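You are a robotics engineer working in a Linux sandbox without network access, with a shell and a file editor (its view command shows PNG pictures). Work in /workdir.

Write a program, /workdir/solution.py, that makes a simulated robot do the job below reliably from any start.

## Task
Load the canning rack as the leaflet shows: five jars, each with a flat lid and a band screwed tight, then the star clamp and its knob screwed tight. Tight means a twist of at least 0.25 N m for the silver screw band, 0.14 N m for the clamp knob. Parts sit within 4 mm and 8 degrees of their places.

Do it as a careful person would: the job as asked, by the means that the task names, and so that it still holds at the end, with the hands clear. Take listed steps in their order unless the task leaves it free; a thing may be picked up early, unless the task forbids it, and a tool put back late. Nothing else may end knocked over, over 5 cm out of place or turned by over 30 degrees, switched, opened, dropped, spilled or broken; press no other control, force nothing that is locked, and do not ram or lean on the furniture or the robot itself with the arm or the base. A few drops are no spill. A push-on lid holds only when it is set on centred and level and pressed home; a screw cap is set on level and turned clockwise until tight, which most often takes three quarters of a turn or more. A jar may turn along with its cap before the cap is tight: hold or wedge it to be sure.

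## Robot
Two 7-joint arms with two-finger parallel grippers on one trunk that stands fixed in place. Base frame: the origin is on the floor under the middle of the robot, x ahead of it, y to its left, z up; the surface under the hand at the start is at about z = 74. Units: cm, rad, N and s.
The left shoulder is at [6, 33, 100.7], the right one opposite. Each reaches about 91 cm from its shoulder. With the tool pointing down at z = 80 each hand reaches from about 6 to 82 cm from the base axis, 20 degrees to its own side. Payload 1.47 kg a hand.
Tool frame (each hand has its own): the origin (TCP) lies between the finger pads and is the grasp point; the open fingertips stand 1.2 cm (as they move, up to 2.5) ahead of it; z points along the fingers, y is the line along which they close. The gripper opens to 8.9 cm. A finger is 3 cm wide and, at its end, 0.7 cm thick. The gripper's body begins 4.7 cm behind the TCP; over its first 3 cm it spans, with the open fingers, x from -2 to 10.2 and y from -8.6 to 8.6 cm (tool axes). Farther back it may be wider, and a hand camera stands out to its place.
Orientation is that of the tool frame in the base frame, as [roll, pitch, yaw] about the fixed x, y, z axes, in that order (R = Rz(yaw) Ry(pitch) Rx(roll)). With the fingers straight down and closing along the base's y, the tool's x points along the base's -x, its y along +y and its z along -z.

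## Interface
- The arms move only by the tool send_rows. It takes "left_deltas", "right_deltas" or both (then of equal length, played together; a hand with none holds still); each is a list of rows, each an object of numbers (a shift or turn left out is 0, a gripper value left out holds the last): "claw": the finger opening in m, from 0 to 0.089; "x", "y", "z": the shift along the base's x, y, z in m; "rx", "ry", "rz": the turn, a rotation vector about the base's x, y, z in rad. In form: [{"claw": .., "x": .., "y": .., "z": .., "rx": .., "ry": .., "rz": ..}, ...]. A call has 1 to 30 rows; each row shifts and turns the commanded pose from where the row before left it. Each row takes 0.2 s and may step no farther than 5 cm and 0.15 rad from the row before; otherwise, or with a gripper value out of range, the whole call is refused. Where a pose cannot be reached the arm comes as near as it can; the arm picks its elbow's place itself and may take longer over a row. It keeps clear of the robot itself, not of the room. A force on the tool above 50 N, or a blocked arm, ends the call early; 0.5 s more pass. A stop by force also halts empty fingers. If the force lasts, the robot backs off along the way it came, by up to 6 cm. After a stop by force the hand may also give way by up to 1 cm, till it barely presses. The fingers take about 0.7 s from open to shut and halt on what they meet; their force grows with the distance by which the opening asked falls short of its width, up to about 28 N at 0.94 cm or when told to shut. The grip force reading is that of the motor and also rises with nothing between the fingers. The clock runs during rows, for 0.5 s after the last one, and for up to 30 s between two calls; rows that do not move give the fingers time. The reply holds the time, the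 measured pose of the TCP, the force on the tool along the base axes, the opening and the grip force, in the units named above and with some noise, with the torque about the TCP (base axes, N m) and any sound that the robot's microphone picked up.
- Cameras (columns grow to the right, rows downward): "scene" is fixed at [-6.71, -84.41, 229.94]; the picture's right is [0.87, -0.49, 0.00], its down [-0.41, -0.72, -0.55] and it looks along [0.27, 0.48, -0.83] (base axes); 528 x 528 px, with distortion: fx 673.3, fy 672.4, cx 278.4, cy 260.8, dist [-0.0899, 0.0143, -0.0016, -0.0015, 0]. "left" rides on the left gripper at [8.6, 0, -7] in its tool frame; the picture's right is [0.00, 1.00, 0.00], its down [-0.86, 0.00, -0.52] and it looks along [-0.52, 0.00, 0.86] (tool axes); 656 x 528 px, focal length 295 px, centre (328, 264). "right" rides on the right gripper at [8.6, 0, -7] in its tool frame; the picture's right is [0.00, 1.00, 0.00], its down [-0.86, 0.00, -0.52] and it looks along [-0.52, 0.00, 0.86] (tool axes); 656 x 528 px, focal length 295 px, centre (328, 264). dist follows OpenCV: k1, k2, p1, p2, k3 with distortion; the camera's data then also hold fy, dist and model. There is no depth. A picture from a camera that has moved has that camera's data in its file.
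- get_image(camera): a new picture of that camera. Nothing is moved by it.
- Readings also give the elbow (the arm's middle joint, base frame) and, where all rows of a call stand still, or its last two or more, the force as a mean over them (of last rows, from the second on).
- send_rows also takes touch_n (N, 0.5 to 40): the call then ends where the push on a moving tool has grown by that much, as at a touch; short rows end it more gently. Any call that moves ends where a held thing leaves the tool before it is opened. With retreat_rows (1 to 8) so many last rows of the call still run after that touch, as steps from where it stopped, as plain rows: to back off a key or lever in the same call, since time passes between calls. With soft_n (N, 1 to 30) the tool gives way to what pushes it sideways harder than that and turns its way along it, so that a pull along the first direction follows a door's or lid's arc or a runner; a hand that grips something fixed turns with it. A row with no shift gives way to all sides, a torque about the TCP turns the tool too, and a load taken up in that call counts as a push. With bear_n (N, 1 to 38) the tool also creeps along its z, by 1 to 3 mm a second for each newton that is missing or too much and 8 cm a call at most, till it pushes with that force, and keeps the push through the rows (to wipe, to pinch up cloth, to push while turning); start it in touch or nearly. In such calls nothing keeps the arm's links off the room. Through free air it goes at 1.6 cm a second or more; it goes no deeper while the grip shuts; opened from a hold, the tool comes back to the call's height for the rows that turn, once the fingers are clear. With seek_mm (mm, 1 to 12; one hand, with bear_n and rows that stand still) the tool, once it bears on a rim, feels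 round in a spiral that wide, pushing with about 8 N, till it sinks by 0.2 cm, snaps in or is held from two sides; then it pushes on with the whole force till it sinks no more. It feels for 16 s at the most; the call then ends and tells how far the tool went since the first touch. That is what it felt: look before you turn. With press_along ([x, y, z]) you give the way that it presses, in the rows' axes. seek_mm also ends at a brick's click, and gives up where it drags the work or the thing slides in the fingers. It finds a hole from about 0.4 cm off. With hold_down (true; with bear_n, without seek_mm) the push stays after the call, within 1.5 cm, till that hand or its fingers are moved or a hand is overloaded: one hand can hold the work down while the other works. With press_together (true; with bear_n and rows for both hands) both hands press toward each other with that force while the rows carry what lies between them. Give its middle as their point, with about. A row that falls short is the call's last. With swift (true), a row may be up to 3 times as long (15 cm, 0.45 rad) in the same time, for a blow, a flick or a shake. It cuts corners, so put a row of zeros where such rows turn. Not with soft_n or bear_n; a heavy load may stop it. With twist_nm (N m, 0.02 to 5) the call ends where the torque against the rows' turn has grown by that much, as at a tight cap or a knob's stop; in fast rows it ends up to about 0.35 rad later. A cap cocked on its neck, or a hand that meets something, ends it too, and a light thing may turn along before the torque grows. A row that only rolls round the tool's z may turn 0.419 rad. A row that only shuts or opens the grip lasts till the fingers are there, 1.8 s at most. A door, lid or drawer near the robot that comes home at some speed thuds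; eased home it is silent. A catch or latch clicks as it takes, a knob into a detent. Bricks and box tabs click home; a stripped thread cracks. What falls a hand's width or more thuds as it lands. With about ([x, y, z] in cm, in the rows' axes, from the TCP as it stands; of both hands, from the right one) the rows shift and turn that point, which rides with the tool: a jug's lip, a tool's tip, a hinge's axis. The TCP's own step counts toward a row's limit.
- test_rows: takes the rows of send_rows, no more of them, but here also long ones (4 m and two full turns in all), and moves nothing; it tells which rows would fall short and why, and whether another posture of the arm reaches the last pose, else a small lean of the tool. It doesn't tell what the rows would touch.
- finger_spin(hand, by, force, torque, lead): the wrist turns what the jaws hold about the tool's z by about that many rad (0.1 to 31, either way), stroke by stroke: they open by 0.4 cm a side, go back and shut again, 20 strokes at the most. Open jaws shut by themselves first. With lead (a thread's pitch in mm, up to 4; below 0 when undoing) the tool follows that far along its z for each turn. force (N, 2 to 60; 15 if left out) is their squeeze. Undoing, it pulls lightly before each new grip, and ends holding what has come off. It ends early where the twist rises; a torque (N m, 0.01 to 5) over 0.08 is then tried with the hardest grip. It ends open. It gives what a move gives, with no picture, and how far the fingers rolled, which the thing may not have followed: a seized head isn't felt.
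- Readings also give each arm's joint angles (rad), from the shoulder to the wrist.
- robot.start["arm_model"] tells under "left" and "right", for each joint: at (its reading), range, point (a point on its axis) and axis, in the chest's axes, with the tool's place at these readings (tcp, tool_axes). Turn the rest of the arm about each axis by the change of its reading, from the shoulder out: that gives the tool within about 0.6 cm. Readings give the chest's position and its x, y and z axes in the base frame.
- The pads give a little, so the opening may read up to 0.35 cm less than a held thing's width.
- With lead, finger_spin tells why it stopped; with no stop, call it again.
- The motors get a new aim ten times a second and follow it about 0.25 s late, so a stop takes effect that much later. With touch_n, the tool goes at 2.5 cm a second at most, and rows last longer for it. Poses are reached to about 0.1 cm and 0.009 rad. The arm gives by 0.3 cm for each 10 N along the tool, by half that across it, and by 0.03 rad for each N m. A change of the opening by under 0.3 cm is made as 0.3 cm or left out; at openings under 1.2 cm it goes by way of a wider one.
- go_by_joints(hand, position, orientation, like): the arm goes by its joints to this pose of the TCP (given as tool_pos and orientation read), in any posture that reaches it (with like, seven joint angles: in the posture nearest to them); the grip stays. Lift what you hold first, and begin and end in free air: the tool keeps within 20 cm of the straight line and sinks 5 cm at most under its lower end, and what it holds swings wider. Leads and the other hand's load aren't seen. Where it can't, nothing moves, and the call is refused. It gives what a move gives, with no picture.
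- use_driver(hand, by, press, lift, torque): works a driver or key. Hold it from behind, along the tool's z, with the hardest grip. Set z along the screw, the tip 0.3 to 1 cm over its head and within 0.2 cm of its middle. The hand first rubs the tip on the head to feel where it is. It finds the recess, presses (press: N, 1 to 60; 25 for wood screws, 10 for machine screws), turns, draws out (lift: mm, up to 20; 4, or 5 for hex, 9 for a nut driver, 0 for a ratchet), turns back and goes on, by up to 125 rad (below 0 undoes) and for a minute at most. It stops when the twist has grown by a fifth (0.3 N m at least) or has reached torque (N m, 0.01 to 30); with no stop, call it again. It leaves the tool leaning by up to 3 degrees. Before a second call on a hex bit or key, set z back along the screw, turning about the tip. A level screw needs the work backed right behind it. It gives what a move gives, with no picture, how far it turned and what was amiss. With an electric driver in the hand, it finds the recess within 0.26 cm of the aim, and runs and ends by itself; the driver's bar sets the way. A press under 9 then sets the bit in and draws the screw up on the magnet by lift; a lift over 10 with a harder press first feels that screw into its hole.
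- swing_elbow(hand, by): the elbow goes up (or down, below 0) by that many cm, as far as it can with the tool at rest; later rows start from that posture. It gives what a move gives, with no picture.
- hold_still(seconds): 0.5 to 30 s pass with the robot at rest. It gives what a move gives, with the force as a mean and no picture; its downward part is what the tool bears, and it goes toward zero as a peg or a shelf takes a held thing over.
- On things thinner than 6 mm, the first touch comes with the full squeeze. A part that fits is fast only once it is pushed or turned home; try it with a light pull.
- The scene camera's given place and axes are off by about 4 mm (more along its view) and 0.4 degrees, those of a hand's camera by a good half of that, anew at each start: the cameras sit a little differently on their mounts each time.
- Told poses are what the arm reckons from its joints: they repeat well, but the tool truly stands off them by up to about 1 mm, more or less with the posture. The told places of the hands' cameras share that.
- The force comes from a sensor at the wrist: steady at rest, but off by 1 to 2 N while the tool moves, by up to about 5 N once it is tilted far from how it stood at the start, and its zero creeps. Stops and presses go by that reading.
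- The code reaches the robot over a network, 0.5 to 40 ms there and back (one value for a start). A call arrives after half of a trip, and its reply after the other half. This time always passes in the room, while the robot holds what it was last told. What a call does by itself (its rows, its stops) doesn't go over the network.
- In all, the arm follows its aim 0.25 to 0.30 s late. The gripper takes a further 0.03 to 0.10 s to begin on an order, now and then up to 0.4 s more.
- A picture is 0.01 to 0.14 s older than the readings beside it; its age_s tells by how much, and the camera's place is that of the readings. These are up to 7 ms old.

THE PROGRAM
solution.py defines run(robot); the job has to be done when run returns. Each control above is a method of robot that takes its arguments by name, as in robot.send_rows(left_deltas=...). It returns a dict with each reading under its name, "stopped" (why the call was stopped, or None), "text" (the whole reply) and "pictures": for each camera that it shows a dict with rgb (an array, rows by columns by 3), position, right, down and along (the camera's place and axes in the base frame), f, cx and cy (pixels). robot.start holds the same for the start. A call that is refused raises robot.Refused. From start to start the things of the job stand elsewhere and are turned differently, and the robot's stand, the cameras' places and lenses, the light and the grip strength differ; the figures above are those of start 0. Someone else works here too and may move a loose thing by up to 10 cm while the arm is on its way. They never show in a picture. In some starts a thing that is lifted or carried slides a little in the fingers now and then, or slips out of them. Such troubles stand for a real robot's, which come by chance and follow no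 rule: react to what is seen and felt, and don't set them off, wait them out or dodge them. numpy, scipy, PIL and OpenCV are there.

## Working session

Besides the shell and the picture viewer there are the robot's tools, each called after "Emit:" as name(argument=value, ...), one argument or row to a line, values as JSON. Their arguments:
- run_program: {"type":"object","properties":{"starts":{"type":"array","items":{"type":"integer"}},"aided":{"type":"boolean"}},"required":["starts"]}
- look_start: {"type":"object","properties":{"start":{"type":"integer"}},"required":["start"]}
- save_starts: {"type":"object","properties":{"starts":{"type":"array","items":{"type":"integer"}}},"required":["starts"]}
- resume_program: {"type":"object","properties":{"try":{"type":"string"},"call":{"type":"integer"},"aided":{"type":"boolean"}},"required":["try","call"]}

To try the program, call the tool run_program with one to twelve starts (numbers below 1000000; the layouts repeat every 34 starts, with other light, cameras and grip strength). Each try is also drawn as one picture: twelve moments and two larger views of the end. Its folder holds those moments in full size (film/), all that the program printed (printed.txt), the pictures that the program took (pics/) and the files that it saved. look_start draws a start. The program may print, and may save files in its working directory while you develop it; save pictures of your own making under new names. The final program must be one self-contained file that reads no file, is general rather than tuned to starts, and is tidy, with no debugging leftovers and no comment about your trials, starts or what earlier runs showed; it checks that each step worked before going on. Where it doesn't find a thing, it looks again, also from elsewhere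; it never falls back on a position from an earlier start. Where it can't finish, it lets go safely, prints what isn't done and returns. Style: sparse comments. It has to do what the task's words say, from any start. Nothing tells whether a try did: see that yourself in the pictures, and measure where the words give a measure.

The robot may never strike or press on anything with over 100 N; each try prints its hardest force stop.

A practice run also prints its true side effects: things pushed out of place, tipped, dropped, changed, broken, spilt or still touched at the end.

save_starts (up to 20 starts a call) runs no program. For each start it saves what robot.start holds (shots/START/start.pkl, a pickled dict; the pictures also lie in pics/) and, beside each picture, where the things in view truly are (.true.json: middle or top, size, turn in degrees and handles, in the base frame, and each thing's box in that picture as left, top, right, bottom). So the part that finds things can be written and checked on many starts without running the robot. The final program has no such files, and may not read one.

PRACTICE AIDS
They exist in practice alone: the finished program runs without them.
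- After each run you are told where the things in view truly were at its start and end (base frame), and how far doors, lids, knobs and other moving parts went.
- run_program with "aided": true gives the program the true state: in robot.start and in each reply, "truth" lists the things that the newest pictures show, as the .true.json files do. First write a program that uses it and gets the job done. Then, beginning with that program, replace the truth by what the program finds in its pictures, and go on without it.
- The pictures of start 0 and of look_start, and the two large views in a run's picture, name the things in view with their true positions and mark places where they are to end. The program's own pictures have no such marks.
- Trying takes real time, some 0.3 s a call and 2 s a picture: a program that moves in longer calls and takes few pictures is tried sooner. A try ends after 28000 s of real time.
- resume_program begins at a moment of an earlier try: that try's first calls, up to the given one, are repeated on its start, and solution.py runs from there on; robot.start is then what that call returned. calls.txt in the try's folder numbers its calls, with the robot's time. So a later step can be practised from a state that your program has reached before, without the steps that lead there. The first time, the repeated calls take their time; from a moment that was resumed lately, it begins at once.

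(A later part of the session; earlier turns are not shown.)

```bash
cd /workdir && cat src/a_head.py src/c_arm.py src/d_bench.py
```

```text
"""Load a canning rack: jars, lids, bands, star clamp and knob, in the leaflet's order.

Lengths are in cm. A pose is (position, yaw, lean), as in frame().
"""
from collections import Counter
from dataclasses import dataclass

import cv2
import numpy as np
from scipy.ndimage import gaussian_filter1d, maximum_filter1d, minimum_filter1d
from scipy.optimize import least_squares
from scipy.sparse import csr_matrix
from scipy.sparse.csgraph import dijkstra
from scipy.spatial.transform import Rotation

TABLE = 74.0
UP = np.array([0.0, 0.0, 1.0])
FIFTH = 2 * np.pi / 5
CAMERA = np.array([8.6, 0.0, -7.0])
CAMERA_AXES = np.array([[0, -0.856, -0.517], [1, 0, 0], [0, -0.517, 0.856]])


class Trouble(Exception):
    """A step did not work out."""


def spin(vector):
    return Rotation.from_rotvec(vector).as_matrix()


def frame(yaw, lean=0.0):
    """Tool axes with the camera towards yaw and the fingers leaning that way."""
    return spin([0, 0, yaw]) @ spin([0, -lean, 0]) @ np.diag([1.0, -1.0, -1.0])


def wrap(angle, period=2 * np.pi):
    return (angle + period / 2) % period - period / 2


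def heading(angle):
    return np.stack([np.cos(angle), np.sin(angle), np.zeros_like(angle)], -1)


def at(point, z):
    return np.array([point[0], point[1], z], float)


def apart(a, b):
    return float(np.hypot(a[0] - b[0], a[1] - b[1]))


def tip_length(gap):
    """How far the fingertips stand ahead of the TCP at this opening."""
    return np.sqrt(5.5 ** 2 - (gap / 2 - 0.9) ** 2) - 3.0


JOINT_STIFFNESS = np.array([1500, 1500, 1000, 1000, 1000, 800, 800.0])
EASY_POSTURE = [-0.55, -0.6, 0.0, 2.5, 0.0, 1.1, 0.0]
MAX_DRIFT = 1.1


def grip_pose(kind, pos, yaw, lean):
    """Tool pose that holds a part at pos; a leaning hand takes it near the fingertips' low corner."""
    axes = frame(yaw, lean)
    shift = min(0.7, 2 * lean)
    floor = pos[2] + 0.42 if kind is STAR else max(pos[2] - 0.85, TABLE + (0.0 if kind is LID else 0.1))
    tips = at(pos, max(pos[2] + kind.tips, floor + (1.5 - shift) * np.sin(lean)))
    return tips + axes @ [shift, 0, -tip_length(kind.width)], yaw, lean


def view_pose(target, height, yaw, lean, slant=0.17):
    """Tool pose at that height from which the camera looks down on the target."""
    axes = frame(yaw, lean)
    slant = max(slant, min(lean, 0.26))
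    ray, camera = axes @ [-np.sin(slant), 0, np.cos(slant)], axes @ CAMERA
    return target + ray * (height + camera[2] - target[2]) / ray[2] - camera, yaw, lean


def lifted(pose, by):
    return (pose[0] + by * UP, *pose[1:])


def level(pose, height):
    return (at(pose[0], height), *pose[1:])


def hand_points(pose, gap):
    """Points on the outside of the fingers, the gripper's body and the camera."""
    tip = tip_length(gap)
    profile = (0, 0), (0.75, 0), (1.05, 1.7), (1.3, 3.3), (2.3, 4.6), (4.15, 5.9), (4.15, 9)
    points = [(x, side * (gap / 2 + out), tip - back)
              for x in (-1.5, 0, 1.5) for side in (-1, 1) for out, back in profile]
    points += [(x, y, -4.7) for x in (-2, 0, 2, 4, 6, 8, 10.2) for y in (-4.7, -2.3, 0, 2.3, 4.7)]
    points += [(x, y, -8) for x in (-5.7, 11) for y in (-4, 0, 4)]
    return pose[0] + np.array(points) @ frame(*pose[1:]).T


class Arm:
    def __init__(self, robot, side, readings):
        self.robot, self.side, self.readings = robot, side, readings
        self.model = robot.start["arm_model"][side]
        self.shoulder = np.add(robot.start["chest position"], self.model["point"][0])
        self.mount = np.zeros(6)
        self.calibrated = False
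        self.held = None
        self.offset, self.twist = np.zeros(3), 0.0  # how the held part lies in the hand

    def read(self, name):
        return np.array(self.readings[f"{self.side}_{name}"], float)

    pos = property(lambda self: self.read("tool_pos"))
    force = property(lambda self: self.read("contact_force"))
    torque = property(lambda self: self.read("wrist_torque"))
    gap = property(lambda self: float(self.read("finger_gap")))
    axes = property(lambda self: Rotation.from_euler("xyz", self.read("orientation")).as_matrix())
    lean = property(lambda self: np.arcsin(self.axes[2, 0]))
    pose = property(lambda self: (self.pos, self.yaw, self.lean))
    drift = property(lambda self: abs(self.read("joint angles")[2]))  # how far the elbow has swung aside

    @property
    def yaw(self):
        """The tool's yaw, unwrapped by the wrist's roll."""
        roll = self.read("joint angles")[6] * np.sign(self.model["axis"][6][2])
        guess = self.bearing(self.pos) + roll
        return guess + wrap(np.arctan2(self.axes[1, 0], self.axes[0, 0]) - guess)

    def bearing(self, point):
        return np.arctan2(point[1] - self.shoulder[1], point[0] - self.shoulder[0])

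    def reaches(self, pose, stretch=0.0):
        z = frame(*pose[1:])[:, 2]
        line = pose[0] - 24.7 * z - self.shoulder
        out = line - z * (line @ z)
        return 20.0 < np.linalg.norm(line - 7.6 * out / np.linalg.norm(out)) < 64.0 + stretch

    def send(self, rows, **options):
        """Play rows; returns why the arm stopped early, or None."""
        for i in range(0, len(rows), 30):
            reply = self.robot.send_rows(**{self.side + "_deltas": rows[i:i + 30]}, **options)
            self.readings.update(reply)
            if reply["stopped"]:
                return reply["stopped"]
        return None

    @staticmethod
    def row(shift=(0, 0, 0), turn=(0, 0, 0)):
        values = [*(np.array(shift) / 100), *turn]
        return dict(zip(("x", "y", "z", "rx", "ry", "rz"), map(float, values)))

    def path(self, poses, step=4.5, start=None):
        """Rows from the present pose through poses of (position, yaw, lean)."""
        rows, axes = [], frame(*start[1:]) if start else self.axes
        last = np.hstack(start or self.pose)
        for pose in poses:
            change = np.hstack(pose) - last
            count = int(max(np.linalg.norm(change[:3]) / step, np.linalg.norm(change[3:]) / 0.13)) + 1
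            for k in range(1, count + 1):
                turned = frame(*(last + change * k / count)[3:])
                rows.append(self.row(change[:3] / count, Rotation.from_matrix(turned @ axes.T).as_rotvec()))
                axes = turned
            last = last + change
        return rows

    def move(self, *poses, step=4.5):
        """Go through poses in free air."""
        stopped = self.send(self.path(poses, step) + [{}])
        if not stopped and np.linalg.norm(self.pos - poses[-1][0]) > 0.2:
            stopped = self.send(self.path(poses[-1:], step) + [{}])
        if stopped or np.linalg.norm(self.pos - poses[-1][0]) > 0.5:
            raise Trouble(f"the {self.side} arm did not arrive ({stopped})")

    def unwind(self):
        """Bring a drifted elbow back before the shoulder runs out of travel."""
        here = {"position": self.pos.tolist(), "orientation": self.read("orientation").tolist()}
        try:
            self.readings.update(self.robot.go_by_joints(hand=self.side, like=EASY_POSTURE, **here))
        except self.robot.Refused as refusal:
            print("The elbow stays as it is:", refusal)

    def feel(self, pose, touch, step=0.5):
        """Go to a pose, or as far as a touch; tells whether there was one."""
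        return bool(self.send(self.path([pose], step), touch_n=touch))

    def jaws(self, gap):
        self.send([{"claw": float(np.clip(gap, 0, 8.9)) / 100}])

    def grips(self, kind):
        return abs(self.gap - kind.width) < 0.35 and self.read("finger_force") > 5

    def look(self):
        return View(self.robot.get_image(camera=self.side)["pictures"][self.side], self.mount, self.gap)

    def compliance(self):
        """Shift of the aim (cm) per newton of force on the tool."""
        turn, shift, points, axes = np.eye(3), np.zeros(3), [], []
        joints = zip(self.model["point"], self.model["axis"], self.read("joint angles") - self.model["at"])
        for point, axis, angle in joints:
            points.append(turn @ point + shift)
            axes.append(turn @ axis)
            about = spin(axes[-1] * angle)
            turn, shift = about @ turn, about @ (shift - points[-1]) + points[-1]
        levers = np.cross(axes, turn @ self.model["tcp"] + shift - np.array(points))
        return (levers.T / JOINT_STIFFNESS) @ levers / 100 + self.axes @ np.diag([0.015, 0.015, 0.03]) @ self.axes.T

    def load(self, force, rounds=3):
        """Shift the aim until the force on the tool reads as given."""
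        for _ in range(rounds):
            missing = force - self.force
            if abs(missing).max() < 1.0:
                break
            self.send([self.row(-self.compliance() @ missing / 2)] * 2 + [{}])


CLEAR = 87.5  # height above everything on the table
MIDDLE = np.array([58.0, 12.0, TABLE])
PARKS = {"left": (35.0, 52.0, 103.0), "right": (35.0, -50.0, 103.0)}
SURVEYS = (
    {"left": ((37, 52), (63, 52), (63, 16), (37, 14)), "right": ((37, -26), (63, -26))},
    {"left": ((49, 66), (68, 36), (48, 33)), "right": ((49, -4), (66, -8), (50, -43))},
)
COUNTS = ((STAR, 1), (BAND, 5), (LID, 5), (JAR, 5), (KNOB, 1))
POST = 5  # stations 0 to 4 are the holes
LEANS = np.arange(0, 0.76, 0.05)


def cruise(lean):
    """TCP height at which the hand passes over everything."""
    return grip_pose(BAND, CLEAR * UP, 0.0, lean)[0][2]


def cheapest_way(cost, start, goal):
    """Cells of the cheapest way through a table of costs."""
    cells = np.arange(cost.size).reshape(cost.shape)
    sources = cells[1:-1, 1:-1].ravel()
    steps = [(a, b) for a in (-1, 0, 1) for b in (-1, 0, 1) if a or b]
    targets = np.concatenate([sources + a * cost.shape[1] + b for a, b in steps])
    lengths = np.repeat(np.hypot(*np.transpose(steps)), len(sources))
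    graph = csr_matrix((lengths * cost.flat[targets], (np.tile(sources, len(steps)), targets)), (cost.size, cost.size))
    _, before = dijkstra(graph, indices=start, return_predecessors=True)
    way = [goal]
    while before[way[-1]] >= 0:
        way.append(before[way[-1]])
    return way[::-1]


class Bench:
    """What stands where, and how the arms get about to see it."""

    def __init__(self, robot):
        self.robot = robot
        readings = dict(robot.start)
        self.arms = [Arm(robot, side, readings) for side in ("left", "right")]
        self.rack = None
        self.rack_known = False
        self.leaflet = None
        self.table = None
        self.stands = []
        self.loose = []
        self.seen = Counter()  # the most parts of each kind that were ever listed
        self.unseen = 0.0  # height of the tallest part that has not been found
        self.stacks = [[] for _ in range(POST + 1)]

    # Room and reach

    def station(self, index, kind=RACK, turn=0.0):
        """Where a part of this kind meets the rack."""
        return at(self.rack.pos + 7.5 * (index != POST) * heading(self.rack.yaw + turn + index * FIFTH), kind.seat)

    def obstacles(self, around=None):
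        """Discs (x, y, radius, top) over the rack and all parts but those right at around."""
        placed = [Part(kind, self.station(index, kind)) for index, stack in enumerate(self.stacks) for kind in stack]
        discs = [part.disc for part in self.loose + placed] + [(*self.rack.pos[:2], 0.8, 85.2)]
        return [disc for disc in discs if around is None or apart(disc, around) > 1.5] + [self.rack.disc]

    def clearance(self, points, discs):
        """Least room between the points and the discs or the leaflet."""
        discs = np.array(discs)
        beside = np.linalg.norm(points[:, None, :2] - discs[:, :2], axis=2) - discs[:, 2]
        away = points[:, None] - self.leaflet - (points[:, None, 2:] - TABLE) * [0.55, 0, 1]
        before = np.maximum(abs(away[..., 1]) - 1, -away[..., 0]) - 0.5
        return min(np.maximum(beside, points[:, 2:] - discs[:, 3]).min(), before.min(initial=np.inf))

    def yaws(self, arm, kind, pos, lean, stretch=0.0):
        """Yaws at which the arm can take or leave a part at pos, best first."""
        rated, top, discs = [], cruise(lean), self.obstacles(pos)
        for turn in np.arange(-2.0, 2.01, 0.1):
            yaw = arm.bearing(pos) + turn
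            pose = grip_pose(kind, pos, yaw, lean)
            if all(arm.reaches(stop, stretch) for stop in (pose, level(pose, top), view_pose(pos, top, yaw, lean))):
                room = self.clearance(hand_points(pose, kind.width + 1.4), discs)
                if room > 0.3 - stretch:
                    rated.append((min(room, 1.5) - 0.4 * abs(turn), yaw))
        return [yaw for _, yaw in sorted(rated, reverse=True)]

    def best_yaw(self, arm, kind, pos, lean, cost=lambda yaw: 0):
        yaws = self.yaws(arm, kind, pos, lean) or self.yaws(arm, kind, pos, lean, 0.3)
        if not yaws:
            raise Trouble(f"there is no room for the hand with the {kind.name}")
        return min(yaws, key=cost)

    def plan(self, part, goal):
        """The arm and the least lean that take the part straight to the goal."""
        for lean in LEANS[LEANS < part.kind.max_lean + 0.01]:
            for arm in self.arms:
                if self.yaws(arm, part.kind, part.pos, lean) and self.yaws(arm, part.kind, goal, lean):
                    return arm, lean
        return None

    def free_spots(self, part):
        """Places on the table where a part can be set down, roomy and near ones first."""
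        discs, spots = self.obstacles(part.pos) + self.stands, []
        for x in np.arange(30.0, 86, 2):
            for y in np.arange(-44.0, 66, 2):
                room = min(apart((x, y), disc) - disc[2] for disc in discs) - part.kind.radius
                if room > 1.5 and cv2.pointPolygonTest(self.table, (x, y), False) >= 0:
                    spots.append((min(room, 5) - 0.1 * apart((x, y), part.pos), x, y))
        return [np.array([x, y, TABLE]) for _, x, y in sorted(spots, reverse=True)]

    def route(self, arm, start, goal, radius):
        """Spots on the table from start to goal, keeping off other things and the rack's holes where it can."""
        grid = floor_grid(MIDDLE, 64, 1.0)
        discs = np.array(self.obstacles() + self.stands + [(x, y, 4.0, CLEAR) for x, y, _ in self.leaflet[::3]])
        over = np.linalg.norm(grid[:, :, None, :2] - discs[:, :2], axis=3) < discs[:, 2] + radius + 2.0
        cost = 1 + (over * (discs[:, 3] - TABLE)).max(2) ** 2 / 2.5
        cost += 4 * np.maximum(self.table[..., 0].min() - grid[..., 0], 0)
        cost += sum(12 * (np.linalg.norm(grid - self.station(index), axis=2) < 4) for index in range(POST))
        reach = max(apart(start, arm.shoulder), apart(goal, arm.shoulder), 67)
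        cost += 8 * np.maximum(np.linalg.norm((grid - arm.shoulder)[..., :2], axis=2) - reach, 0)
        cells = grid.reshape(-1, 3)
        ends = [np.linalg.norm(cells - end, axis=1).argmin() for end in (start, goal)]
        between = gaussian_filter1d(cells[cheapest_way(cost, *ends)], 2.0, axis=0, mode="nearest")[2:-2]
        return np.vstack([at(start, TABLE), between, at(goal, TABLE)])

    def carry(self, arm, goal, yaw, lean):
        """Bring the held part over the goal no higher than needed, so that it cannot fall far."""
        kind, start = arm.held.kind, arm.pos + arm.axes @ arm.offset
        spots = self.route(arm, start, goal, kind.radius)
        slid = np.vstack([ring(share * kind.radius, -0.8, count=24)[:, :3] for share in (0.3, 0.65, 1)])
        discs, poses, rises = self.obstacles() + self.stands, [], []
        for spot, facing in zip(spots, np.linspace(arm.yaw, yaw, len(spots))):
            poses.append((spot - frame(facing, lean) @ arm.offset, facing, lean))
            hand = hand_points(poses[-1], kind.width)
            rise = self.unseen + 1.2 + max(TABLE - hand[:, 2].min(), 0)
            while rise < 14 and self.clearance(np.vstack([hand, spot + slid]) + rise * UP, discs) < 0.8:
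                rise += 0.2
            rises.append(rise)
        rises[0] = max(rises[0], start[2] - TABLE)
        poses = list(map(lifted, poses, maximum_filter1d(rises, 5)))
        arm.move(poses[0], step=1.0)
        if len(poses) > 14:
            arm.move(*poses[-13:0:-2][::-1], step=3.0)
        if arm.send(arm.path(poses[-12:]), touch_n=5) or apart(arm.pos, poses[-1][0]) > 0.6:
            raise Trouble(f"the {kind.name} did not get through to its place")

    def travel(self, arm, pose):
        """Rise, cross over and come down to a pose, with the other arm out of the way."""
        for other in self.arms:
            if other is not arm:
                self.park(other)
        self.cross(arm, pose)

    @staticmethod
    def cross(arm, pose):
        top = cruise(max(arm.lean, pose[2]))
        arm.move(level(arm.pose, max(top, arm.pos[2])), level(pose, max(top, pose[0][2])), pose)

    def park(self, arm):
        home = np.array(PARKS[arm.side])
        if np.linalg.norm(arm.pos - home) > 1:
            self.cross(arm, (home, arm.bearing(home), 0.0))
            if arm.drift > 0.3:
                arm.unwind()

    def look_from(self, arm, pose):
        for _ in range(2):
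            if arm.drift > MAX_DRIFT:
                self.park(arm)
            self.travel(arm, pose)
            if arm.drift <= MAX_DRIFT:
                break
        return arm.look()

    def views(self, arm, target, height, yaw, lean, slant=0.17):
        """Pictures of the target from above, from a new place each time."""
        for facing, rise in ((yaw, 0), (arm.bearing(target) + 0.4, 4), (arm.bearing(target) - 0.4, 9)):
            for tilt in lean + LEANS[:8]:
                pose = view_pose(target, height + rise, facing, tilt, slant)
                if arm.reaches(pose):
                    yield self.look_from(arm, pose)
                    break

    # Finding things

    def stock(self):
        return sum(map(Counter, self.stacks), Counter(part.kind for part in self.loose))

    def lost(self, kind):
        return self.stock()[kind] < self.seen[kind]

    def taken(self, but=None):
        """Discs in which no further part is looked for: known things and the leaflet's drawings."""
        known = [part.disc for part in self.loose + [self.rack] if part is not but]
        return known + [(x + 8, y, 8) for x, y, _ in self.leaflet]

    def survey(self):
        """Look the table over and list the rack and all parts that are not on it yet."""
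        self.robot.tag = "survey"  # dev
        views = []
        for stops in SURVEYS:
            for arm in self.arms:
                for x, y in stops[arm.side]:
                    views.append(self.look_from(arm, (np.array([x, y, 104.0]), 0.0, 0.1 + x / 190)))
            if not self.rack_known:
                self.rack = next(iter(search(views, RACK, MIDDLE, 45, 1)), self.rack)
            if self.rack is None:
                continue
            if self.leaflet is None:
                self.leaflet = find_leaflet(views, self.rack)
            self.loose, missing = [], []
            for kind, count in COUNTS:
                count -= sum(stack.count(kind) for stack in self.stacks)
                for rest in kind.rests:
                    found = search(views, kind, at(MIDDLE, rest), 58, count, self.taken()) if count else []
                    self.loose += found
                    count -= len(found)
                missing += [kind] * count
            print("  loose", [(p.kind.name, *p.pos.round(1).tolist()) for p in self.loose])  # dev
            self.seen |= self.stock()
            self.unseen = max((kind.rests[0] + kind.height - TABLE for kind in missing), default=0.0)
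            if not missing:
                return
        if self.rack is None:
            raise Trouble("the rack was not found")
        print("Not in sight:", ", ".join(kind.name for kind in missing))

    def calibrate(self, arm):
        """Work out how the camera sits on the hand, from views of a band."""
        self.robot.tag = "cal"  # dev
        bands = [part for part in self.loose if part.kind is BAND]
        for band in sorted(bands, key=lambda part: abs(apart(part.pos, arm.shoulder) - 48)):
            views, edges, top = [], [], band.pos + BAND.height * UP
            for height, turn, slant in ((90, -1.5, 0.17), (99, -1.5, 0.17), (90, -1.3, 0.6),
                                        (90, 1.3, 0.6), (99, 1.5, 0.17), (90, 1.5, 0.17)):
                pose = view_pose(top, height, arm.bearing(top) + turn, 0.0, slant)
                if arm.reaches(pose) and self.clearance(hand_points(pose, 8.9), self.obstacles()) > 1:
                    view = self.look_from(arm, pose)
                    found = measure(view, band, 0.9)
                    if found.support > 0.7:
                        views.append(view)
                        edges.append(found.edges)
            if len(views) >= 5:
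                mount, error = fit_mount(views, edges, top, 1.99)
                print("mount", arm.side, mount.round(4), error)  # dev
                if error < 0.05:
                    arm.mount, arm.calibrated = mount, True
                    return
        raise Trouble(f"the {arm.side} camera could not be calibrated")

    def rack_yaw(self, view):
        """The rack's turn, from its empty holes and the tops of what stands in the others."""
        tops = {index: stack[-1] for index, stack in enumerate(self.stacks[:POST]) if stack}
        rings = []
        for index in range(POST):
            outline, seat = (tops[index].outline, tops[index].seat) if index in tops else (HOLE, TABLE)
            rings.append(outline[::2] + [*at(7.5 * heading(index * FIFTH), seat - TABLE), 0, 0, 0])
        turns = self.rack.yaw + np.arange(-17, 18) * FIFTH / 7
        best = max((fit(view, "colour", np.vstack(rings), self.rack.pos, turn, 0.1, 0.1) for turn in turns),
                   key=lambda found: found.support)
        print("  holes", (best.pos - self.rack.pos).round(2), "yaw %.3f sup %.2f" % (best.yaw, best.support))  # dev
        if best.support < 0.35:
            return None

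        def matches(yaw):
            parts = [Part(kind, self.station(index, kind, yaw - self.rack.yaw)) for index, kind in tops.items()]
            return sum(recognise(view, part) is not None for part in parts)

        nearest = self.rack.yaw + wrap(best.yaw - self.rack.yaw, FIFTH)
        return max((nearest + fifths * FIFTH for fifths in (0, 1, -1, 2, -2)), key=matches)

    def find_rack(self, arm, lean=0.0):
        """Measure the rack from above, following it if it has been moved."""
        self.robot.tag = "rack"  # dev
        for _ in range(3):
            target = self.rack.pos + RACK.height * UP
            for view in self.views(arm, target, 94.0, arm.bearing(target), lean, 0.26):
                rim = measure(view, self.rack, 1.0)
                if rim.support > 0.4:
                    self.rack_known &= apart(rim.pos, self.rack.pos) < 0.2
                    self.rack.pos = rim.pos
                    yaw = self.rack.yaw if self.rack_known else self.rack_yaw(view)
                    if yaw is not None:
                        self.rack.yaw, self.rack_known = yaw, True
                        return
                    continue
                found = search([view], RACK, self.rack.pos, 13, 1)
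                if found:
                    self.rack.pos, self.rack_known = found[0].pos, False
                    break
            else:
                break
        raise Trouble("the rack could not be measured")

    def inspect(self, arm, part, yaw, lean):
        """Measure a loose part from above, following it if it has been moved."""
        kind = part.kind
        self.robot.tag = "inspect " + kind.name  # dev
        target = part.pos + kind.height * UP
        for view in self.views(arm, target, cruise(lean), yaw, lean, 0.3 if kind is STAR else 0.17):
            rests = {*kind.rests, part.pos[2]}
            rays = [(rest - part.pos[2]) / (view.eye[2] - target[2]) * (view.eye - target) for rest in rests]
            fits = [measure(view, Part(kind, part.pos + ray, part.yaw), 1.0) for ray in rays]
            found = max(fits, key=lambda f: f.support - abs(f.growth))
            if found.support > 0.75:
                part.pos, part.yaw = found.pos, found.yaw
                return
            for rest in kind.rests:
                for moved in search([view], kind, at(part.pos, rest), 13, 1, self.taken(part)):
                    part.pos, part.yaw = moved.pos, moved.yaw
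                    raise Trouble(f"the {kind.name} has been moved")
        self.loose.remove(part)
        raise Trouble(f"the {kind.name} is gone from its place")

    def behold(self, arm, kind, pos, facing, lean):
        """Where a part is seen that should lie on the rack at pos; None if it is not there."""
        self.robot.tag = "confirm " + kind.name  # dev
        height = cruise(lean) + (4 if kind in (STAR, KNOB) else 0.5)
        for view in self.views(arm, pos + kind.height * UP, height, facing, lean, 0.3 if kind is STAR else 0.17):
            found = recognise(view, Part(kind, pos, self.rack.yaw))
            if found is not None:
                return found
        return None
```

```bash
cd /workdir && cat src/e_job.py
```

```text
FLAT = np.pi / 7  # angle between the band's flats
TWISTS = {BAND: (0.32, 0.28), KNOB: (0.2, 0.16)}  # aimed at, and least accepted


class Job(Bench):
    """The handling of the parts, step by step."""

    def __init__(self, robot):
        super().__init__(robot)
        self.turned = Counter()
        self.tight = set()
        self.steps = []

    # Picking and placing

    def pick(self, arm, part, lean):
        kind = part.kind
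        yaw = self.best_yaw(arm, kind, part.pos, lean, part.failures)
        arm.jaws(kind.width + 1.4)
        self.inspect(arm, part, yaw, lean)
        pose = grip_pose(kind, part.pos, yaw, lean)
        self.robot.tag = "hover " + kind.name  # dev
        self.travel(arm, lifted(pose, kind.height - kind.tips + 1.0))
        found = measure(arm.look(), part)
        if found.support < 0.3 or apart(found.pos, part.pos) > 0.5:
            raise Trouble(f"the {kind.name} is no longer under the hand")
        part.tried += (yaw,)
        touched = arm.feel(pose, 4.0)
        if arm.pos[2] - pose[0][2] > 1.0:
            raise Trouble(f"the fingers met something above the {kind.name}")
        arm.jaws(kind.width - 0.55)  # not shut, so that a slipping part is not flicked away
        if not arm.grips(kind):
            raise Trouble(f"the {kind.name} was not gripped")
        part.pos[2] += touched * max(arm.pos[2] - pose[0][2], 0)
        part.tried = ()
        arm.held, arm.offset, arm.twist = part, arm.axes.T @ (part.pos - arm.pos), part.yaw - arm.yaw
        self.loose.remove(part)

    def lower(self, arm, pos, yaw, lean, touch, slack=np.inf):
        """Set the held part down at pos, feeling for a hole if it stops early; returns how high it rests."""
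        kind, pose = arm.held.kind, (pos - frame(yaw, lean) @ arm.offset, yaw, lean)
        self.carry(arm, pos, yaw, lean)
        free, height = arm.force, pose[0][2]
        touched = arm.feel(lifted(pose, -1.0), touch, 0.2)
        if arm.pos[2] - height > slack and arm.grips(kind):
            print("seek", (arm.pos[2] - height).round(2))  # dev
            arm.send([{}] * 3, bear_n=5, seek_mm=3, press_along=[0, 0, -1])
            arm.load(free)
            arm.feel(level(arm.pose, height - 1.0), touch, 0.15)
        print("lower", kind.name, (arm.pos + arm.axes @ arm.offset - pos).round(2), arm.force)  # dev
        if not arm.grips(kind):
            raise Trouble(f"the {kind.name} slipped out of the hand")
        if not touched:
            raise Trouble(f"nothing bears the {kind.name}")
        return arm.pos[2] - height

    @staticmethod
    def release(arm, kind):
        arm.held = None
        arm.jaws(kind.width + 1.0)
        arm.move(lifted(arm.pose, kind.height - kind.tips + 0.3), step=1.5)

    def set_down(self, arm, pos, lean):
        """Leave the held part on the table."""
        part = arm.held
        self.lower(arm, pos, self.best_yaw(arm, part.kind, pos, lean), lean, 4.0)
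        part.pos, part.yaw = pos, arm.yaw + arm.twist
        self.loose.append(part)
        self.release(arm, part.kind)

    def hand_over(self, parts, goal):
        """Move one of the parts to a free spot on the table from where it can be taken to the goal."""
        for part in parts:
            kind, spots = part.kind, self.free_spots(part)
            for lean in LEANS:
                for arm in self.arms:
                    for pos in spots if self.yaws(arm, kind, part.pos, lean) else ():
                        if self.yaws(arm, kind, pos, lean) and self.plan(Part(kind, pos), goal):
                            self.pick(arm, part, lean)
                            return self.set_down(arm, pos, lean)
        raise Trouble(f"the {parts[0].kind.name} is out of reach")

    def choose(self, kind, index):
        """A part for a station, and the arm and lean that take it there."""
        if self.lost(kind) or not any(part.kind is kind for part in self.loose):
            self.survey()
        goal = self.station(index, kind)
        for _ in range(2):
            parts = sorted((p for p in self.loose if p.kind is kind), key=lambda p: apart(p.pos, goal))
            if self.lost(kind) or not parts:
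                raise Trouble(f"a {kind.name} is nowhere to be seen")
            plans = [(part, *plan) for part in parts for plan in [self.plan(part, goal)] if plan]
            if plans:
                return min(plans, key=lambda plan: plan[2])
            self.hand_over(parts, goal)
        raise Trouble(f"the {kind.name} is out of reach")

    def centre_lid(self, arm, index, lean):
        """Where the lid lies on its jar; one that is off the middle is first pushed there with the fingers."""
        seat = lid = self.station(index, LID)
        for _ in range(4):
            before = lid
            lid = self.behold(arm, LID, seat, self.best_yaw(arm, BAND, seat, lean), lean)
            if lid is None:
                self.stacks[index].remove(LID)
                raise Trouble("the lid is gone from its jar")
            if apart(lid, seat) < (0.6 if apart(lid, before) < 0.15 else 0.33):
                return lid
            print("Centring", (lid - seat).round(2))  # dev
            across = np.arctan2(*(lid - seat)[1::-1]) + np.pi / 2
            facing = self.best_yaw(arm, LID, seat, lean, lambda yaw: abs(wrap(yaw - across, np.pi)))
            pose = grip_pose(LID, seat, facing, lean)
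            arm.jaws(LID.width + 2 * apart(lid, seat) + 1.0)
            self.travel(arm, lifted(pose, 2.5))
            if not arm.feel(pose, 3.0):
                arm.jaws(LID.width - 0.2)
                self.release(arm, LID)
        raise Trouble("the lid does not lie flat on its jar")

    def fetch(self, kind, index):
        """Measure a station and pick up a part for it; returns the arm, its lean and the part's goal."""
        part, arm, lean = self.choose(kind, index)
        self.find_rack(arm, lean)
        goal = self.station(index, kind)
        if kind is BAND:
            goal = at(self.centre_lid(arm, index, lean), kind.seat)
        self.pick(arm, part, lean)
        return arm, lean, goal

    def leave(self, arm, index, goal, lean):
        """Let go of the held part and see that it lies at its station."""
        kind = arm.held.kind
        self.release(arm, kind)
        if self.behold(arm, kind, goal, arm.yaw, lean) is None:
            raise Trouble(f"the {kind.name} is not in its place")
        self.stacks[index].append(kind)

    # Screwing

    @staticmethod
    def sweep(arm, part, lean):
        """The range of yaw over which the hand can turn a part."""
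        middle, most = arm.bearing(part.pos), 0.1
        while most < 1.75 and all(arm.reaches(grip_pose(part.kind, part.pos, middle + side * (most + 0.1), lean))
                                  for side in (-1, 1)):
            most += 0.1
        return middle - most, middle + most

    def grip_for(self, part, arms):
        """The arm and the lean that give the longest strokes on a part."""
        options = [(arm, lean) for lean in LEANS[:5] for arm in arms if self.yaws(arm, part.kind, part.pos, lean)]
        if not options:
            raise Trouble(f"the {part.kind.name} is out of reach")
        return max(options, key=lambda option: np.ptp(self.sweep(option[0], part, option[1])) - 4 * option[1])

    @staticmethod
    def arc(part, start, end, lean, pitch=0.0):
        turns = np.linspace(0, end - start, int(abs(end - start) / 0.125) + 2)
        return [grip_pose(part.kind, part.pos + turn / (2 * np.pi) * pitch * UP, start + turn, lean) for turn in turns]

    def regrip(self, arm, part, yaw, lean):
        """Open, turn to yaw round the part and close again; returns the free force and torque."""
        arm.held = None
        arm.jaws(part.kind.width + 0.9)
        arm.move(*self.arc(part, arm.yaw, yaw, lean))
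        zero = arm.force, arm.torque
        arm.jaws(0)
        if not arm.grips(part.kind):
            raise Trouble(f"the {part.kind.name} is not between the fingers")
        return zero

    def stroke(self, arm, part, index, start, end, lean, free, push, limit):
        """Turn the gripped part along its thread; tells whether it met a stop."""
        kind = part.kind
        arm.load(free + push * UP, 1)
        poses = self.arc(part, start, end, lean, kind.pitch)
        stopped = arm.send(arm.path(poses[1:], start=poses[0]), twist_nm=limit)
        self.turned[index] += start - arm.yaw
        print("stroke", arm.pos, round(self.turned[index], 2), arm.force, arm.torque, stopped)  # dev
        arm.load(free, 2)
        part.pos[2] = self.height(kind, index)
        return bool(stopped)

    def height(self, kind, index):
        """How high a band or the knob stands on its thread by now."""
        return kind.seat - np.clip(self.turned[index], 0, kind.turns) / (2 * np.pi) * kind.pitch

    def run_down(self, arm, part, index, lean):
        """Screw a part down to its stop; one that binds early is backed off again."""
        kind = part.kind
        low, high = self.sweep(arm, part, lean)
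        while self.turned[index] < kind.turns + 12:
            free, _ = self.regrip(arm, part, high, lean)
            push = 6 if kind is BAND else 3
            if self.stroke(arm, part, index, high, low, lean, free, push, 0.08):
                if self.turned[index] > 0.75 * kind.turns:
                    return
                free, _ = self.regrip(arm, part, low, lean)
                self.stroke(arm, part, index, low, min(high, low + self.turned[index] + 1), lean, free, 6, 0.5)
                self.turned[index] = max(self.turned[index], 0)
                raise Trouble(f"the {kind.name} binds on its thread")
        self.turned[index] = kind.turns
        raise Trouble(f"the {kind.name} does not run up against a stop")

    def on_flats(self, arm, band, lean):
        """A yaw at which the fingers lie on two of the band's flats, closing along the rack's rim."""
        low, high = self.sweep(arm, band, lean)
        middle, radial = (low + high) / 2, np.arctan2(*(band.pos - self.rack.pos)[1::-1])
        first = np.clip(middle + wrap(radial + np.pi / 2 - middle, np.pi) + 0.15, low + 0.5, high - FLAT)
        wave = 0.0
        for share in (0, 1 / 3, 2 / 3):
            self.regrip(arm, band, first + share * FLAT, lean)
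            wave -= (arm.gap - BAND.width) * np.exp(2j * np.pi * share)
        return first + np.angle(wave) / (2 * np.pi) % 1 * FLAT

    def tighten(self, arm, part, lean):
        """Twist in small steps up to the torque aimed at; a jar is wedged in its hole meanwhile."""
        aim, least = TWISTS[part.kind]
        best = 0.0
        for attempt in range(4):
            yaw = self.on_flats(arm, part, lean) if part.kind is BAND else arm.bearing(part.pos) + 0.4
            free, idle = self.regrip(arm, part, yaw, lean)
            side = frame(yaw)[:, 1]
            side *= np.sign(np.cross(part.pos - self.rack.pos, side)[2] or 1)
            push = (8.5 + attempt) * UP - 10 * side if part.kind is BAND else 0
            for step in range(10 if part.kind is BAND else 20):
                arm.load(free + push, 1 if step else 3)
                poses = self.arc(part, yaw, yaw - 0.04, lean)
                arm.send(arm.path(poses[1:], start=poses[0]))
                yaw -= 0.04
                if not arm.grips(part.kind):
                    raise Trouble(f"the fingers slipped off the {part.kind.name}")
                twist = (arm.torque - idle + np.cross(arm.pos - part.pos, arm.force - free) / 100)[2]
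                print("  twist %.2f" % twist, (arm.force - free).round(1), arm.gap, arm.pos[2])  # dev
                best = max(best, twist)
                if best > aim:
                    break
            arm.load(free)
            if best > (least if attempt else aim):
                return best
        raise Trouble(f"the {part.kind.name} could not be tightened")

    def screw(self, arm, part, index):
        _, lean = self.grip_for(part, [arm])
        self.run_down(arm, part, index, lean)
        twist = self.tighten(arm, part, lean)
        self.release(arm, part.kind)
        if self.behold(arm, part.kind, part.pos, arm.yaw, lean) is None:
            raise Trouble(f"the {part.kind.name} is not seen on its seat")
        self.tight.add(index)
        print(f"Tightened a {part.kind.name} to {twist:.2f} N m")

    def return_to(self, kind, index):
        """Bring open fingers round a band or knob that is already on its thread, and screw it on."""
        arm, lean = self.grip_for(Part(kind, self.station(index, kind)), self.arms)
        self.find_rack(arm, lean)
        pos = at(self.station(index), self.height(kind, index))
        yaw = self.best_yaw(arm, kind, pos, lean)
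        arm.jaws(kind.width + 1.2)
        pos = self.behold(arm, kind, pos, yaw, lean)
        if pos is None:
            self.stacks[index].remove(kind)
            raise Trouble(f"the {kind.name} has come off")
        pose = grip_pose(kind, pos, yaw, lean)
        self.travel(arm, lifted(pose, kind.height + 1))
        if arm.feel(pose, 4.0):
            raise Trouble(f"the fingers met something above the {kind.name}")
        self.screw(arm, Part(kind, pos), index)

    # The steps

    def load_jar(self, index):
        arm, lean, goal = self.fetch(JAR, index)
        if self.lower(arm, goal, self.best_yaw(arm, JAR, goal, lean), lean, 7.0, 1.3) > 1.6:
            raise Trouble("the jar did not go into its hole")
        self.leave(arm, index, goal, lean)

    def load_lid(self, index):
        arm, lean, goal = self.fetch(LID, index)
        if self.lower(arm, goal, self.best_yaw(arm, LID, goal, lean), lean, 2.0) > 1.6:
            raise Trouble("the lid met something above the jar")
        arm.jaws(LID.width + 0.3)  # the pads guide it down onto the rim
        self.leave(arm, index, goal, lean)

    def load_band(self, index):
        arm, lean, goal = self.fetch(BAND, index)
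        if self.lower(arm, goal, self.best_yaw(arm, BAND, goal, lean), lean, 3.0, 0.35) > 1.2:
            raise Trouble("the band did not go over the lid")
        self.stacks[index].append(BAND)
        self.turned[index] = 0.0
        self.screw(arm, Part(BAND, goal), index)

    def load_star(self, index):
        arm, lean, goal = self.fetch(STAR, index)
        yaw = self.best_yaw(arm, STAR, goal, lean)
        yaw += wrap(self.rack.yaw - arm.twist - yaw, FIFTH)
        if self.lower(arm, goal, yaw, lean, 4.0, 0.7) > 0.9:
            raise Trouble("the star did not go down the post")
        self.leave(arm, index, goal, lean)

    def load_knob(self, index):
        arm, lean, goal = self.fetch(KNOB, index)
        low, high = self.sweep(arm, Part(KNOB, goal), lean)
        for _ in range(3):
            knob, self.turned[index] = Part(KNOB, goal.copy()), 0.0
            self.lower(arm, goal, high, lean, 3.0, -1.0)
            free = arm.force
            self.stroke(arm, knob, index, high, low, lean, free, 5, 0.08)
            if arm.feel(lifted(arm.pose, 0.8), 4.0, 0.1):  # a light pull tells whether the thread has caught
                arm.load(free)
                self.stacks[index].append(KNOB)
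                return self.screw(arm, knob, index)
        raise Trouble("the knob's thread does not catch")

    def resume(self, kind, index):
        """Look for a lost part on the rack: at its station, or astray on the plate."""
        arm = min(self.arms, key=lambda arm: apart(arm.shoulder, self.rack.pos))
        self.find_rack(arm)
        goal = self.station(index, kind)
        if self.behold(arm, kind, goal, arm.bearing(goal), 0.0) is not None:
            self.stacks[index].append(kind)
        else:
            plate = self.rack.pos + RACK.height * UP
            views = list(self.views(arm, plate, 94.0, arm.bearing(plate), 0.0, 0.26))
            self.loose += search(views, kind, plate, 8, 1, self.obstacles()[:-1])

    def advance(self, kind, index):
        loads = {JAR: self.load_jar, LID: self.load_lid, BAND: self.load_band,
                 STAR: self.load_star, KNOB: self.load_knob}
        if kind in self.stacks[index]:
            self.return_to(kind, index)
        else:
            loads[kind](index)

    def prepare(self):
        for arm in self.arms:
            self.park(arm)
        self.survey()
        self.table = cv2.convexHull(np.float32([part.pos[:2] for part in self.loose + [self.rack]]))
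        raised = [part for part in self.loose if part.pos[2] > TABLE]
        self.stands = [(*part.pos[:2], 9.5 if part.kind is LID else 8.0, part.disc[3]) for part in raised]
        for arm in self.arms[::-1]:
            if not arm.calibrated:
                self.calibrate(arm)
        self.find_rack(self.arms[0])
        self.steps = []
        for kind in (JAR, LID, BAND):
            places = [part.pos for part in self.loose if part.kind is kind]
            arm = min(self.arms, key=lambda arm: sum(apart(pos, arm.shoulder) for pos in places))
            far_first = sorted(range(POST), key=lambda index: -apart(self.station(index), arm.shoulder))
            self.steps += [(kind, index) for index in far_first]
        self.steps += [(STAR, POST), (KNOB, POST)]

    def steps_left(self):
        return [(kind, index) for kind, index in self.steps
                if kind not in self.stacks[index] or (kind.pitch and index not in self.tight)]

    def let_go(self, arm, right_here):
        """Empty the hand and bring it clear; a held part goes back on the table."""
        arm.send([{}])
        if arm.held and arm.grips(arm.held.kind):
            part, lean = arm.held, max(arm.lean, 0.0)
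            part.pos = arm.pos
            spot = next((pos for pos in self.free_spots(part) if self.yaws(arm, part.kind, pos, lean)), None)
            if right_here or spot is None:
                arm.feel(level(arm.pose, TABLE), 3.0)
            else:
                self.set_down(arm, spot, lean)
        if arm.held or arm.read("finger_force") > 5:
            arm.jaws(max(arm.gap + 1.4, 4.0))
        arm.held = None
        arm.move(level(arm.pose, max(arm.pos[2], cruise(arm.lean))), step=2.0)

    def attempt(self, step, *arguments):
        """Run a step; tells whether it went through."""
        try:
            step(*arguments)
            return True
        except (Trouble, self.robot.Refused) as trouble:
            print("Trouble:", trouble)
            return False

    def recover(self, kind, index):
        """Free both hands and take stock; tells whether the work can go on."""
        for arm in self.arms:
            clear = any(self.attempt(self.let_go, arm, right_here) for right_here in (False, False, True))
            if not clear and (arm.held or not self.attempt(self.park, arm)):
                return False
        if self.lost(kind) and kind not in self.stacks[index]:
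            self.attempt(self.resume, kind, index)
        return True

    def run(self):
        tries = Counter()
        ready = any(self.attempt(self.prepare) for _ in range(3))
        while ready and self.steps_left():
            step = self.steps_left()[0]
            tries[step] += 1
            print("==", step[0].name, step[1])  # dev
            if not self.attempt(self.advance, *step):
                ready = self.recover(*step) and tries[step] < 7
        for arm in self.arms:
            self.attempt(self.park, arm)
        left = Counter(kind.name for kind, _ in self.steps_left())
        if left or not self.steps:
            print("Not done:", ", ".join(f"{count} x {name}" for name, count in left.items()) or "nothing was loaded")
        else:
            print("The rack is loaded.")


def run(robot):
    robot = Logged(robot)  # dev
    Job(robot).run()
```

```bash
cd /workdir && cat dev/log.py; cat dev/jst.py; grep -n "^49[01] \|^50[12] \|^488 \|^489 " -A2 runs/035_start309/log.txt | cut -c1-700; ls runs/035_start309 | head; grep -v "^ " runs/035_start309/printed.txt | head -80
```

```text
# ---- dev overlay
import pickle, sys, time
class Logged:
    def __init__(s, robot):
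        s._r=robot; s.start=robot.start; s.Refused=robot.Refused; s.n=0; s.last=robot.start; s.f=open('log.txt','a',buffering=1); s.truth=robot.start.get('truth'); s.tag=''
    def note(s,*a):
        _print(*a,file=s.f)
    def get_image(s,camera):
        r=s._r.get_image(camera=camera); s.n+=1
        if r.get('truth'): s.truth=r['truth']
        p=dict(r['pictures'][camera]); p['rgb']=cv2.imencode('.png',p['rgb'])[1]
        pickle.dump({'pic':p,'cam':camera,'tag':s.tag,'truth':r.get('truth'),'last':{k:v for k,v in s.last.items() if k not in('pictures','truth','text','arm_model')}},open('v%04d.pkl'%s.n,'wb'))
        s.note(s.n,'PIC',camera,s.tag)
        return r
    def __getattr__(s,name):
        fn=getattr(s._r,name)
        def call(**k):
            r=fn(**k)
            if name=='test_rows': return r
            s.n+=1; s.last=r
            if r.get('truth'): s.truth=r['truth']
            h=k.get('hand') or ('left' if 'left_deltas' in k else 'right')
            o={a:b for a,b in k.items() if 'deltas' not in a}
            ex=[t for t in r['text'].split('\n') if not t.startswith(('left_','right_','time','chest','right joints','left joints'))]
            s.note(s.n,h[0],'t%.0f'%r['time'],'n%d'%len(k.get(h+'_deltas',[])),o or '','p',r[h+'_tool_pos'],'o',r[h+'_orientation'],'F',r[h+'_contact_force'],'Tz',r[h+'_wrist_torque'][2],'g',r[h+'_finger_gap'],r[h+'_finger_force'],'j7',r[h+'_joint angles'][6],'J',r[h+'_joint angles'][:3],' | '.join(ex)[:230])
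            if r.get('truth') and r[h+'_finger_force']>8 and r[h+'_finger_gap']>2:
                t=min(r['truth'],key=lambda t:np.linalg.norm(np.subtract(t['centre'],r[h+'_tool_pos']))+(0.7 if 'jar' in t['name'] and r[h+'_finger_gap']<5.65 else 0))
                s.note('      held',t['name'].split()[-1],(Rotation.from_euler('xyz',r[h+'_orientation']).as_matrix().T@np.subtract(t['centre'],r[h+'_tool_pos'])).round(2),'tilt',t['tilt'],'yaw',t['yaw'],t['centre'])
            return r
        return call
_print=print
def print(*a):
    LOG.append(0)
    with open('log.txt','a') as f: _print(*a,file=f)
    if not str(a[0]).startswith(('  ','==','stroke','lower','flats','mount','seek','Tightened a band')): _print(*a)
LOG=[]
np.set_printoptions(precision=3,suppress=True,linewidth=200)
_run=run
def run(robot):
    import traceback
    try: _run(robot)
    except Exception as e:
        print('EXC',repr(e)[:300],[(f.name,f.lineno) for f in traceback.extract_tb(e.__traceback__)][2:])
import sys,re,numpy as np
for R in sys.argv[1:]:
    rows=[]
    for l in open(R+'/log.txt'):
        m=re.match(r'(\d+) ([lr]) t\d+ .* p \[(.*?)\].* J \[(.*?)\]',l)
        if m: rows.append((int(m[1]),m[2],np.array(m[3].split(','),float),np.array(m[4].split(','),float)))
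    J=np.array([r[3] for r in rows]); i=abs(J[:,0]).argmax(); k=abs(J[:,2]).argmax()
    print(R[-8:],'wound %d'%(abs(J[:,2])>1.2).sum(),'j1>2: %d'%(abs(J[:,0])>2).sum(),'| j1',rows[i][0],rows[i][1],rows[i][2].round(),J[i].round(1),'| j3',rows[k][0],rows[k][1],rows[k][2].round(),J[k].round(1),'unw',open(R+'/log.txt').read().count("'like'"))
809:488 l t936 n5  p [82.59, 1.57, 80.71] o [-3.138, -0.551, -0.485] F [0.0, -0.2, 0.1] Tz -0.03 g 5.48 15.5 j7 -0.023 J [0.265, 1.229, 0.255] 
810-      held band [-0.56  0.01  2.01] tilt 1 yaw -31.0 [83.1, 1.3, 78.7]
811:489 l t942 n30  p [60.59, 25.74, 77.95] o [-3.14, -0.543, -0.746] F [0.2, -0.2, 0.2] Tz -0.04 g 5.48 15.7 j7 1.325 J [-0.007, 0.684, -0.187] 
812-      held band [-0.6  -0.03  2.03] tilt 1 yaw -46.0 [61.0, 25.4, 75.9]
813:490 l t943 n3  p [64.62, 26.33, 77.99] o [-3.14, -0.544, -0.763] F [-0.1, -0.1, 0.1] Tz -0.02 g 5.48 15.9 j7 1.457 J [0.045, 0.826, -0.272] 
814-      held band [-0.54  0.05  2.  ] tilt 1 yaw -47.0 [65.0, 25.9, 76.0]
815:491 l t947 n12 {'touch_n': 5} p [72.81, 26.29, 77.98] o [-3.142, -0.552, -0.806] F [-0.2, 0.3, 0.1] Tz -0.04 g 5.48 15.8 j7 1.929 J [0.016, 1.382, -0.508] left hand out of reach, approached as far as the arm can: row 9 (row 9: the arm is stretched; short by 0.8 cm and 0.0 rad)
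816-      held band [-0.57 -0.01  1.98] tilt 0 yaw -50.0 [73.2, 25.9, 76.0]
817-Trouble: the band did not get through to its place
--
833:501 l t961 n8  p [68.24, 21.07, 91.71] o [3.136, -0.333, -0.433] F [-0.1, -0.2, 0.3] Tz -0.01 g 6.52 0.0 j7 2.648 J [0.283, 1.175, -0.846] left hand out of reach, approached as far as the arm can: row 4 (row 4: the arm is stretched; short by 3.8 cm and 0.105 rad)
834:502 l t962 n4  p [68.17, 20.92, 91.78] o [3.136, -0.33, -0.433] F [-0.3, 0.1, 0.1] Tz -0.02 g 6.52 0.0 j7 2.649 J [0.288, 1.169, -0.845] left hand out of reach, approached as far as the arm can: row 1 (row 1: the arm is stretched; short by 3.6 cm and 0.105 rad)
835-Trouble: the left arm did not arrive (None)
836-503 l t963 n1  p [68.17, 20.91, 91.78] o [3.136, -0.33, -0.433] F [-0.1, 0.1, 0.1] Tz -0.03 g 6.52 0.0 j7 2.649 J [0.288, 1.169, -0.845] 
calls.txt
film
film.png
log.txt
pics
printed.txt
solution.py
v0007.pkl
v0009.pkl
v0011.pkl
Trouble: the band did not get through to its place
Trouble: the left arm did not arrive (None)
Trouble: the left arm did not arrive (None)
Trouble: the left arm did not arrive (None)
Trouble: the left arm did not arrive (None)
Trouble: the left arm did not arrive (None)
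Trouble: the left arm did not arrive (None)
Not done: 1 x band, 1 x star, 1 x knob
```

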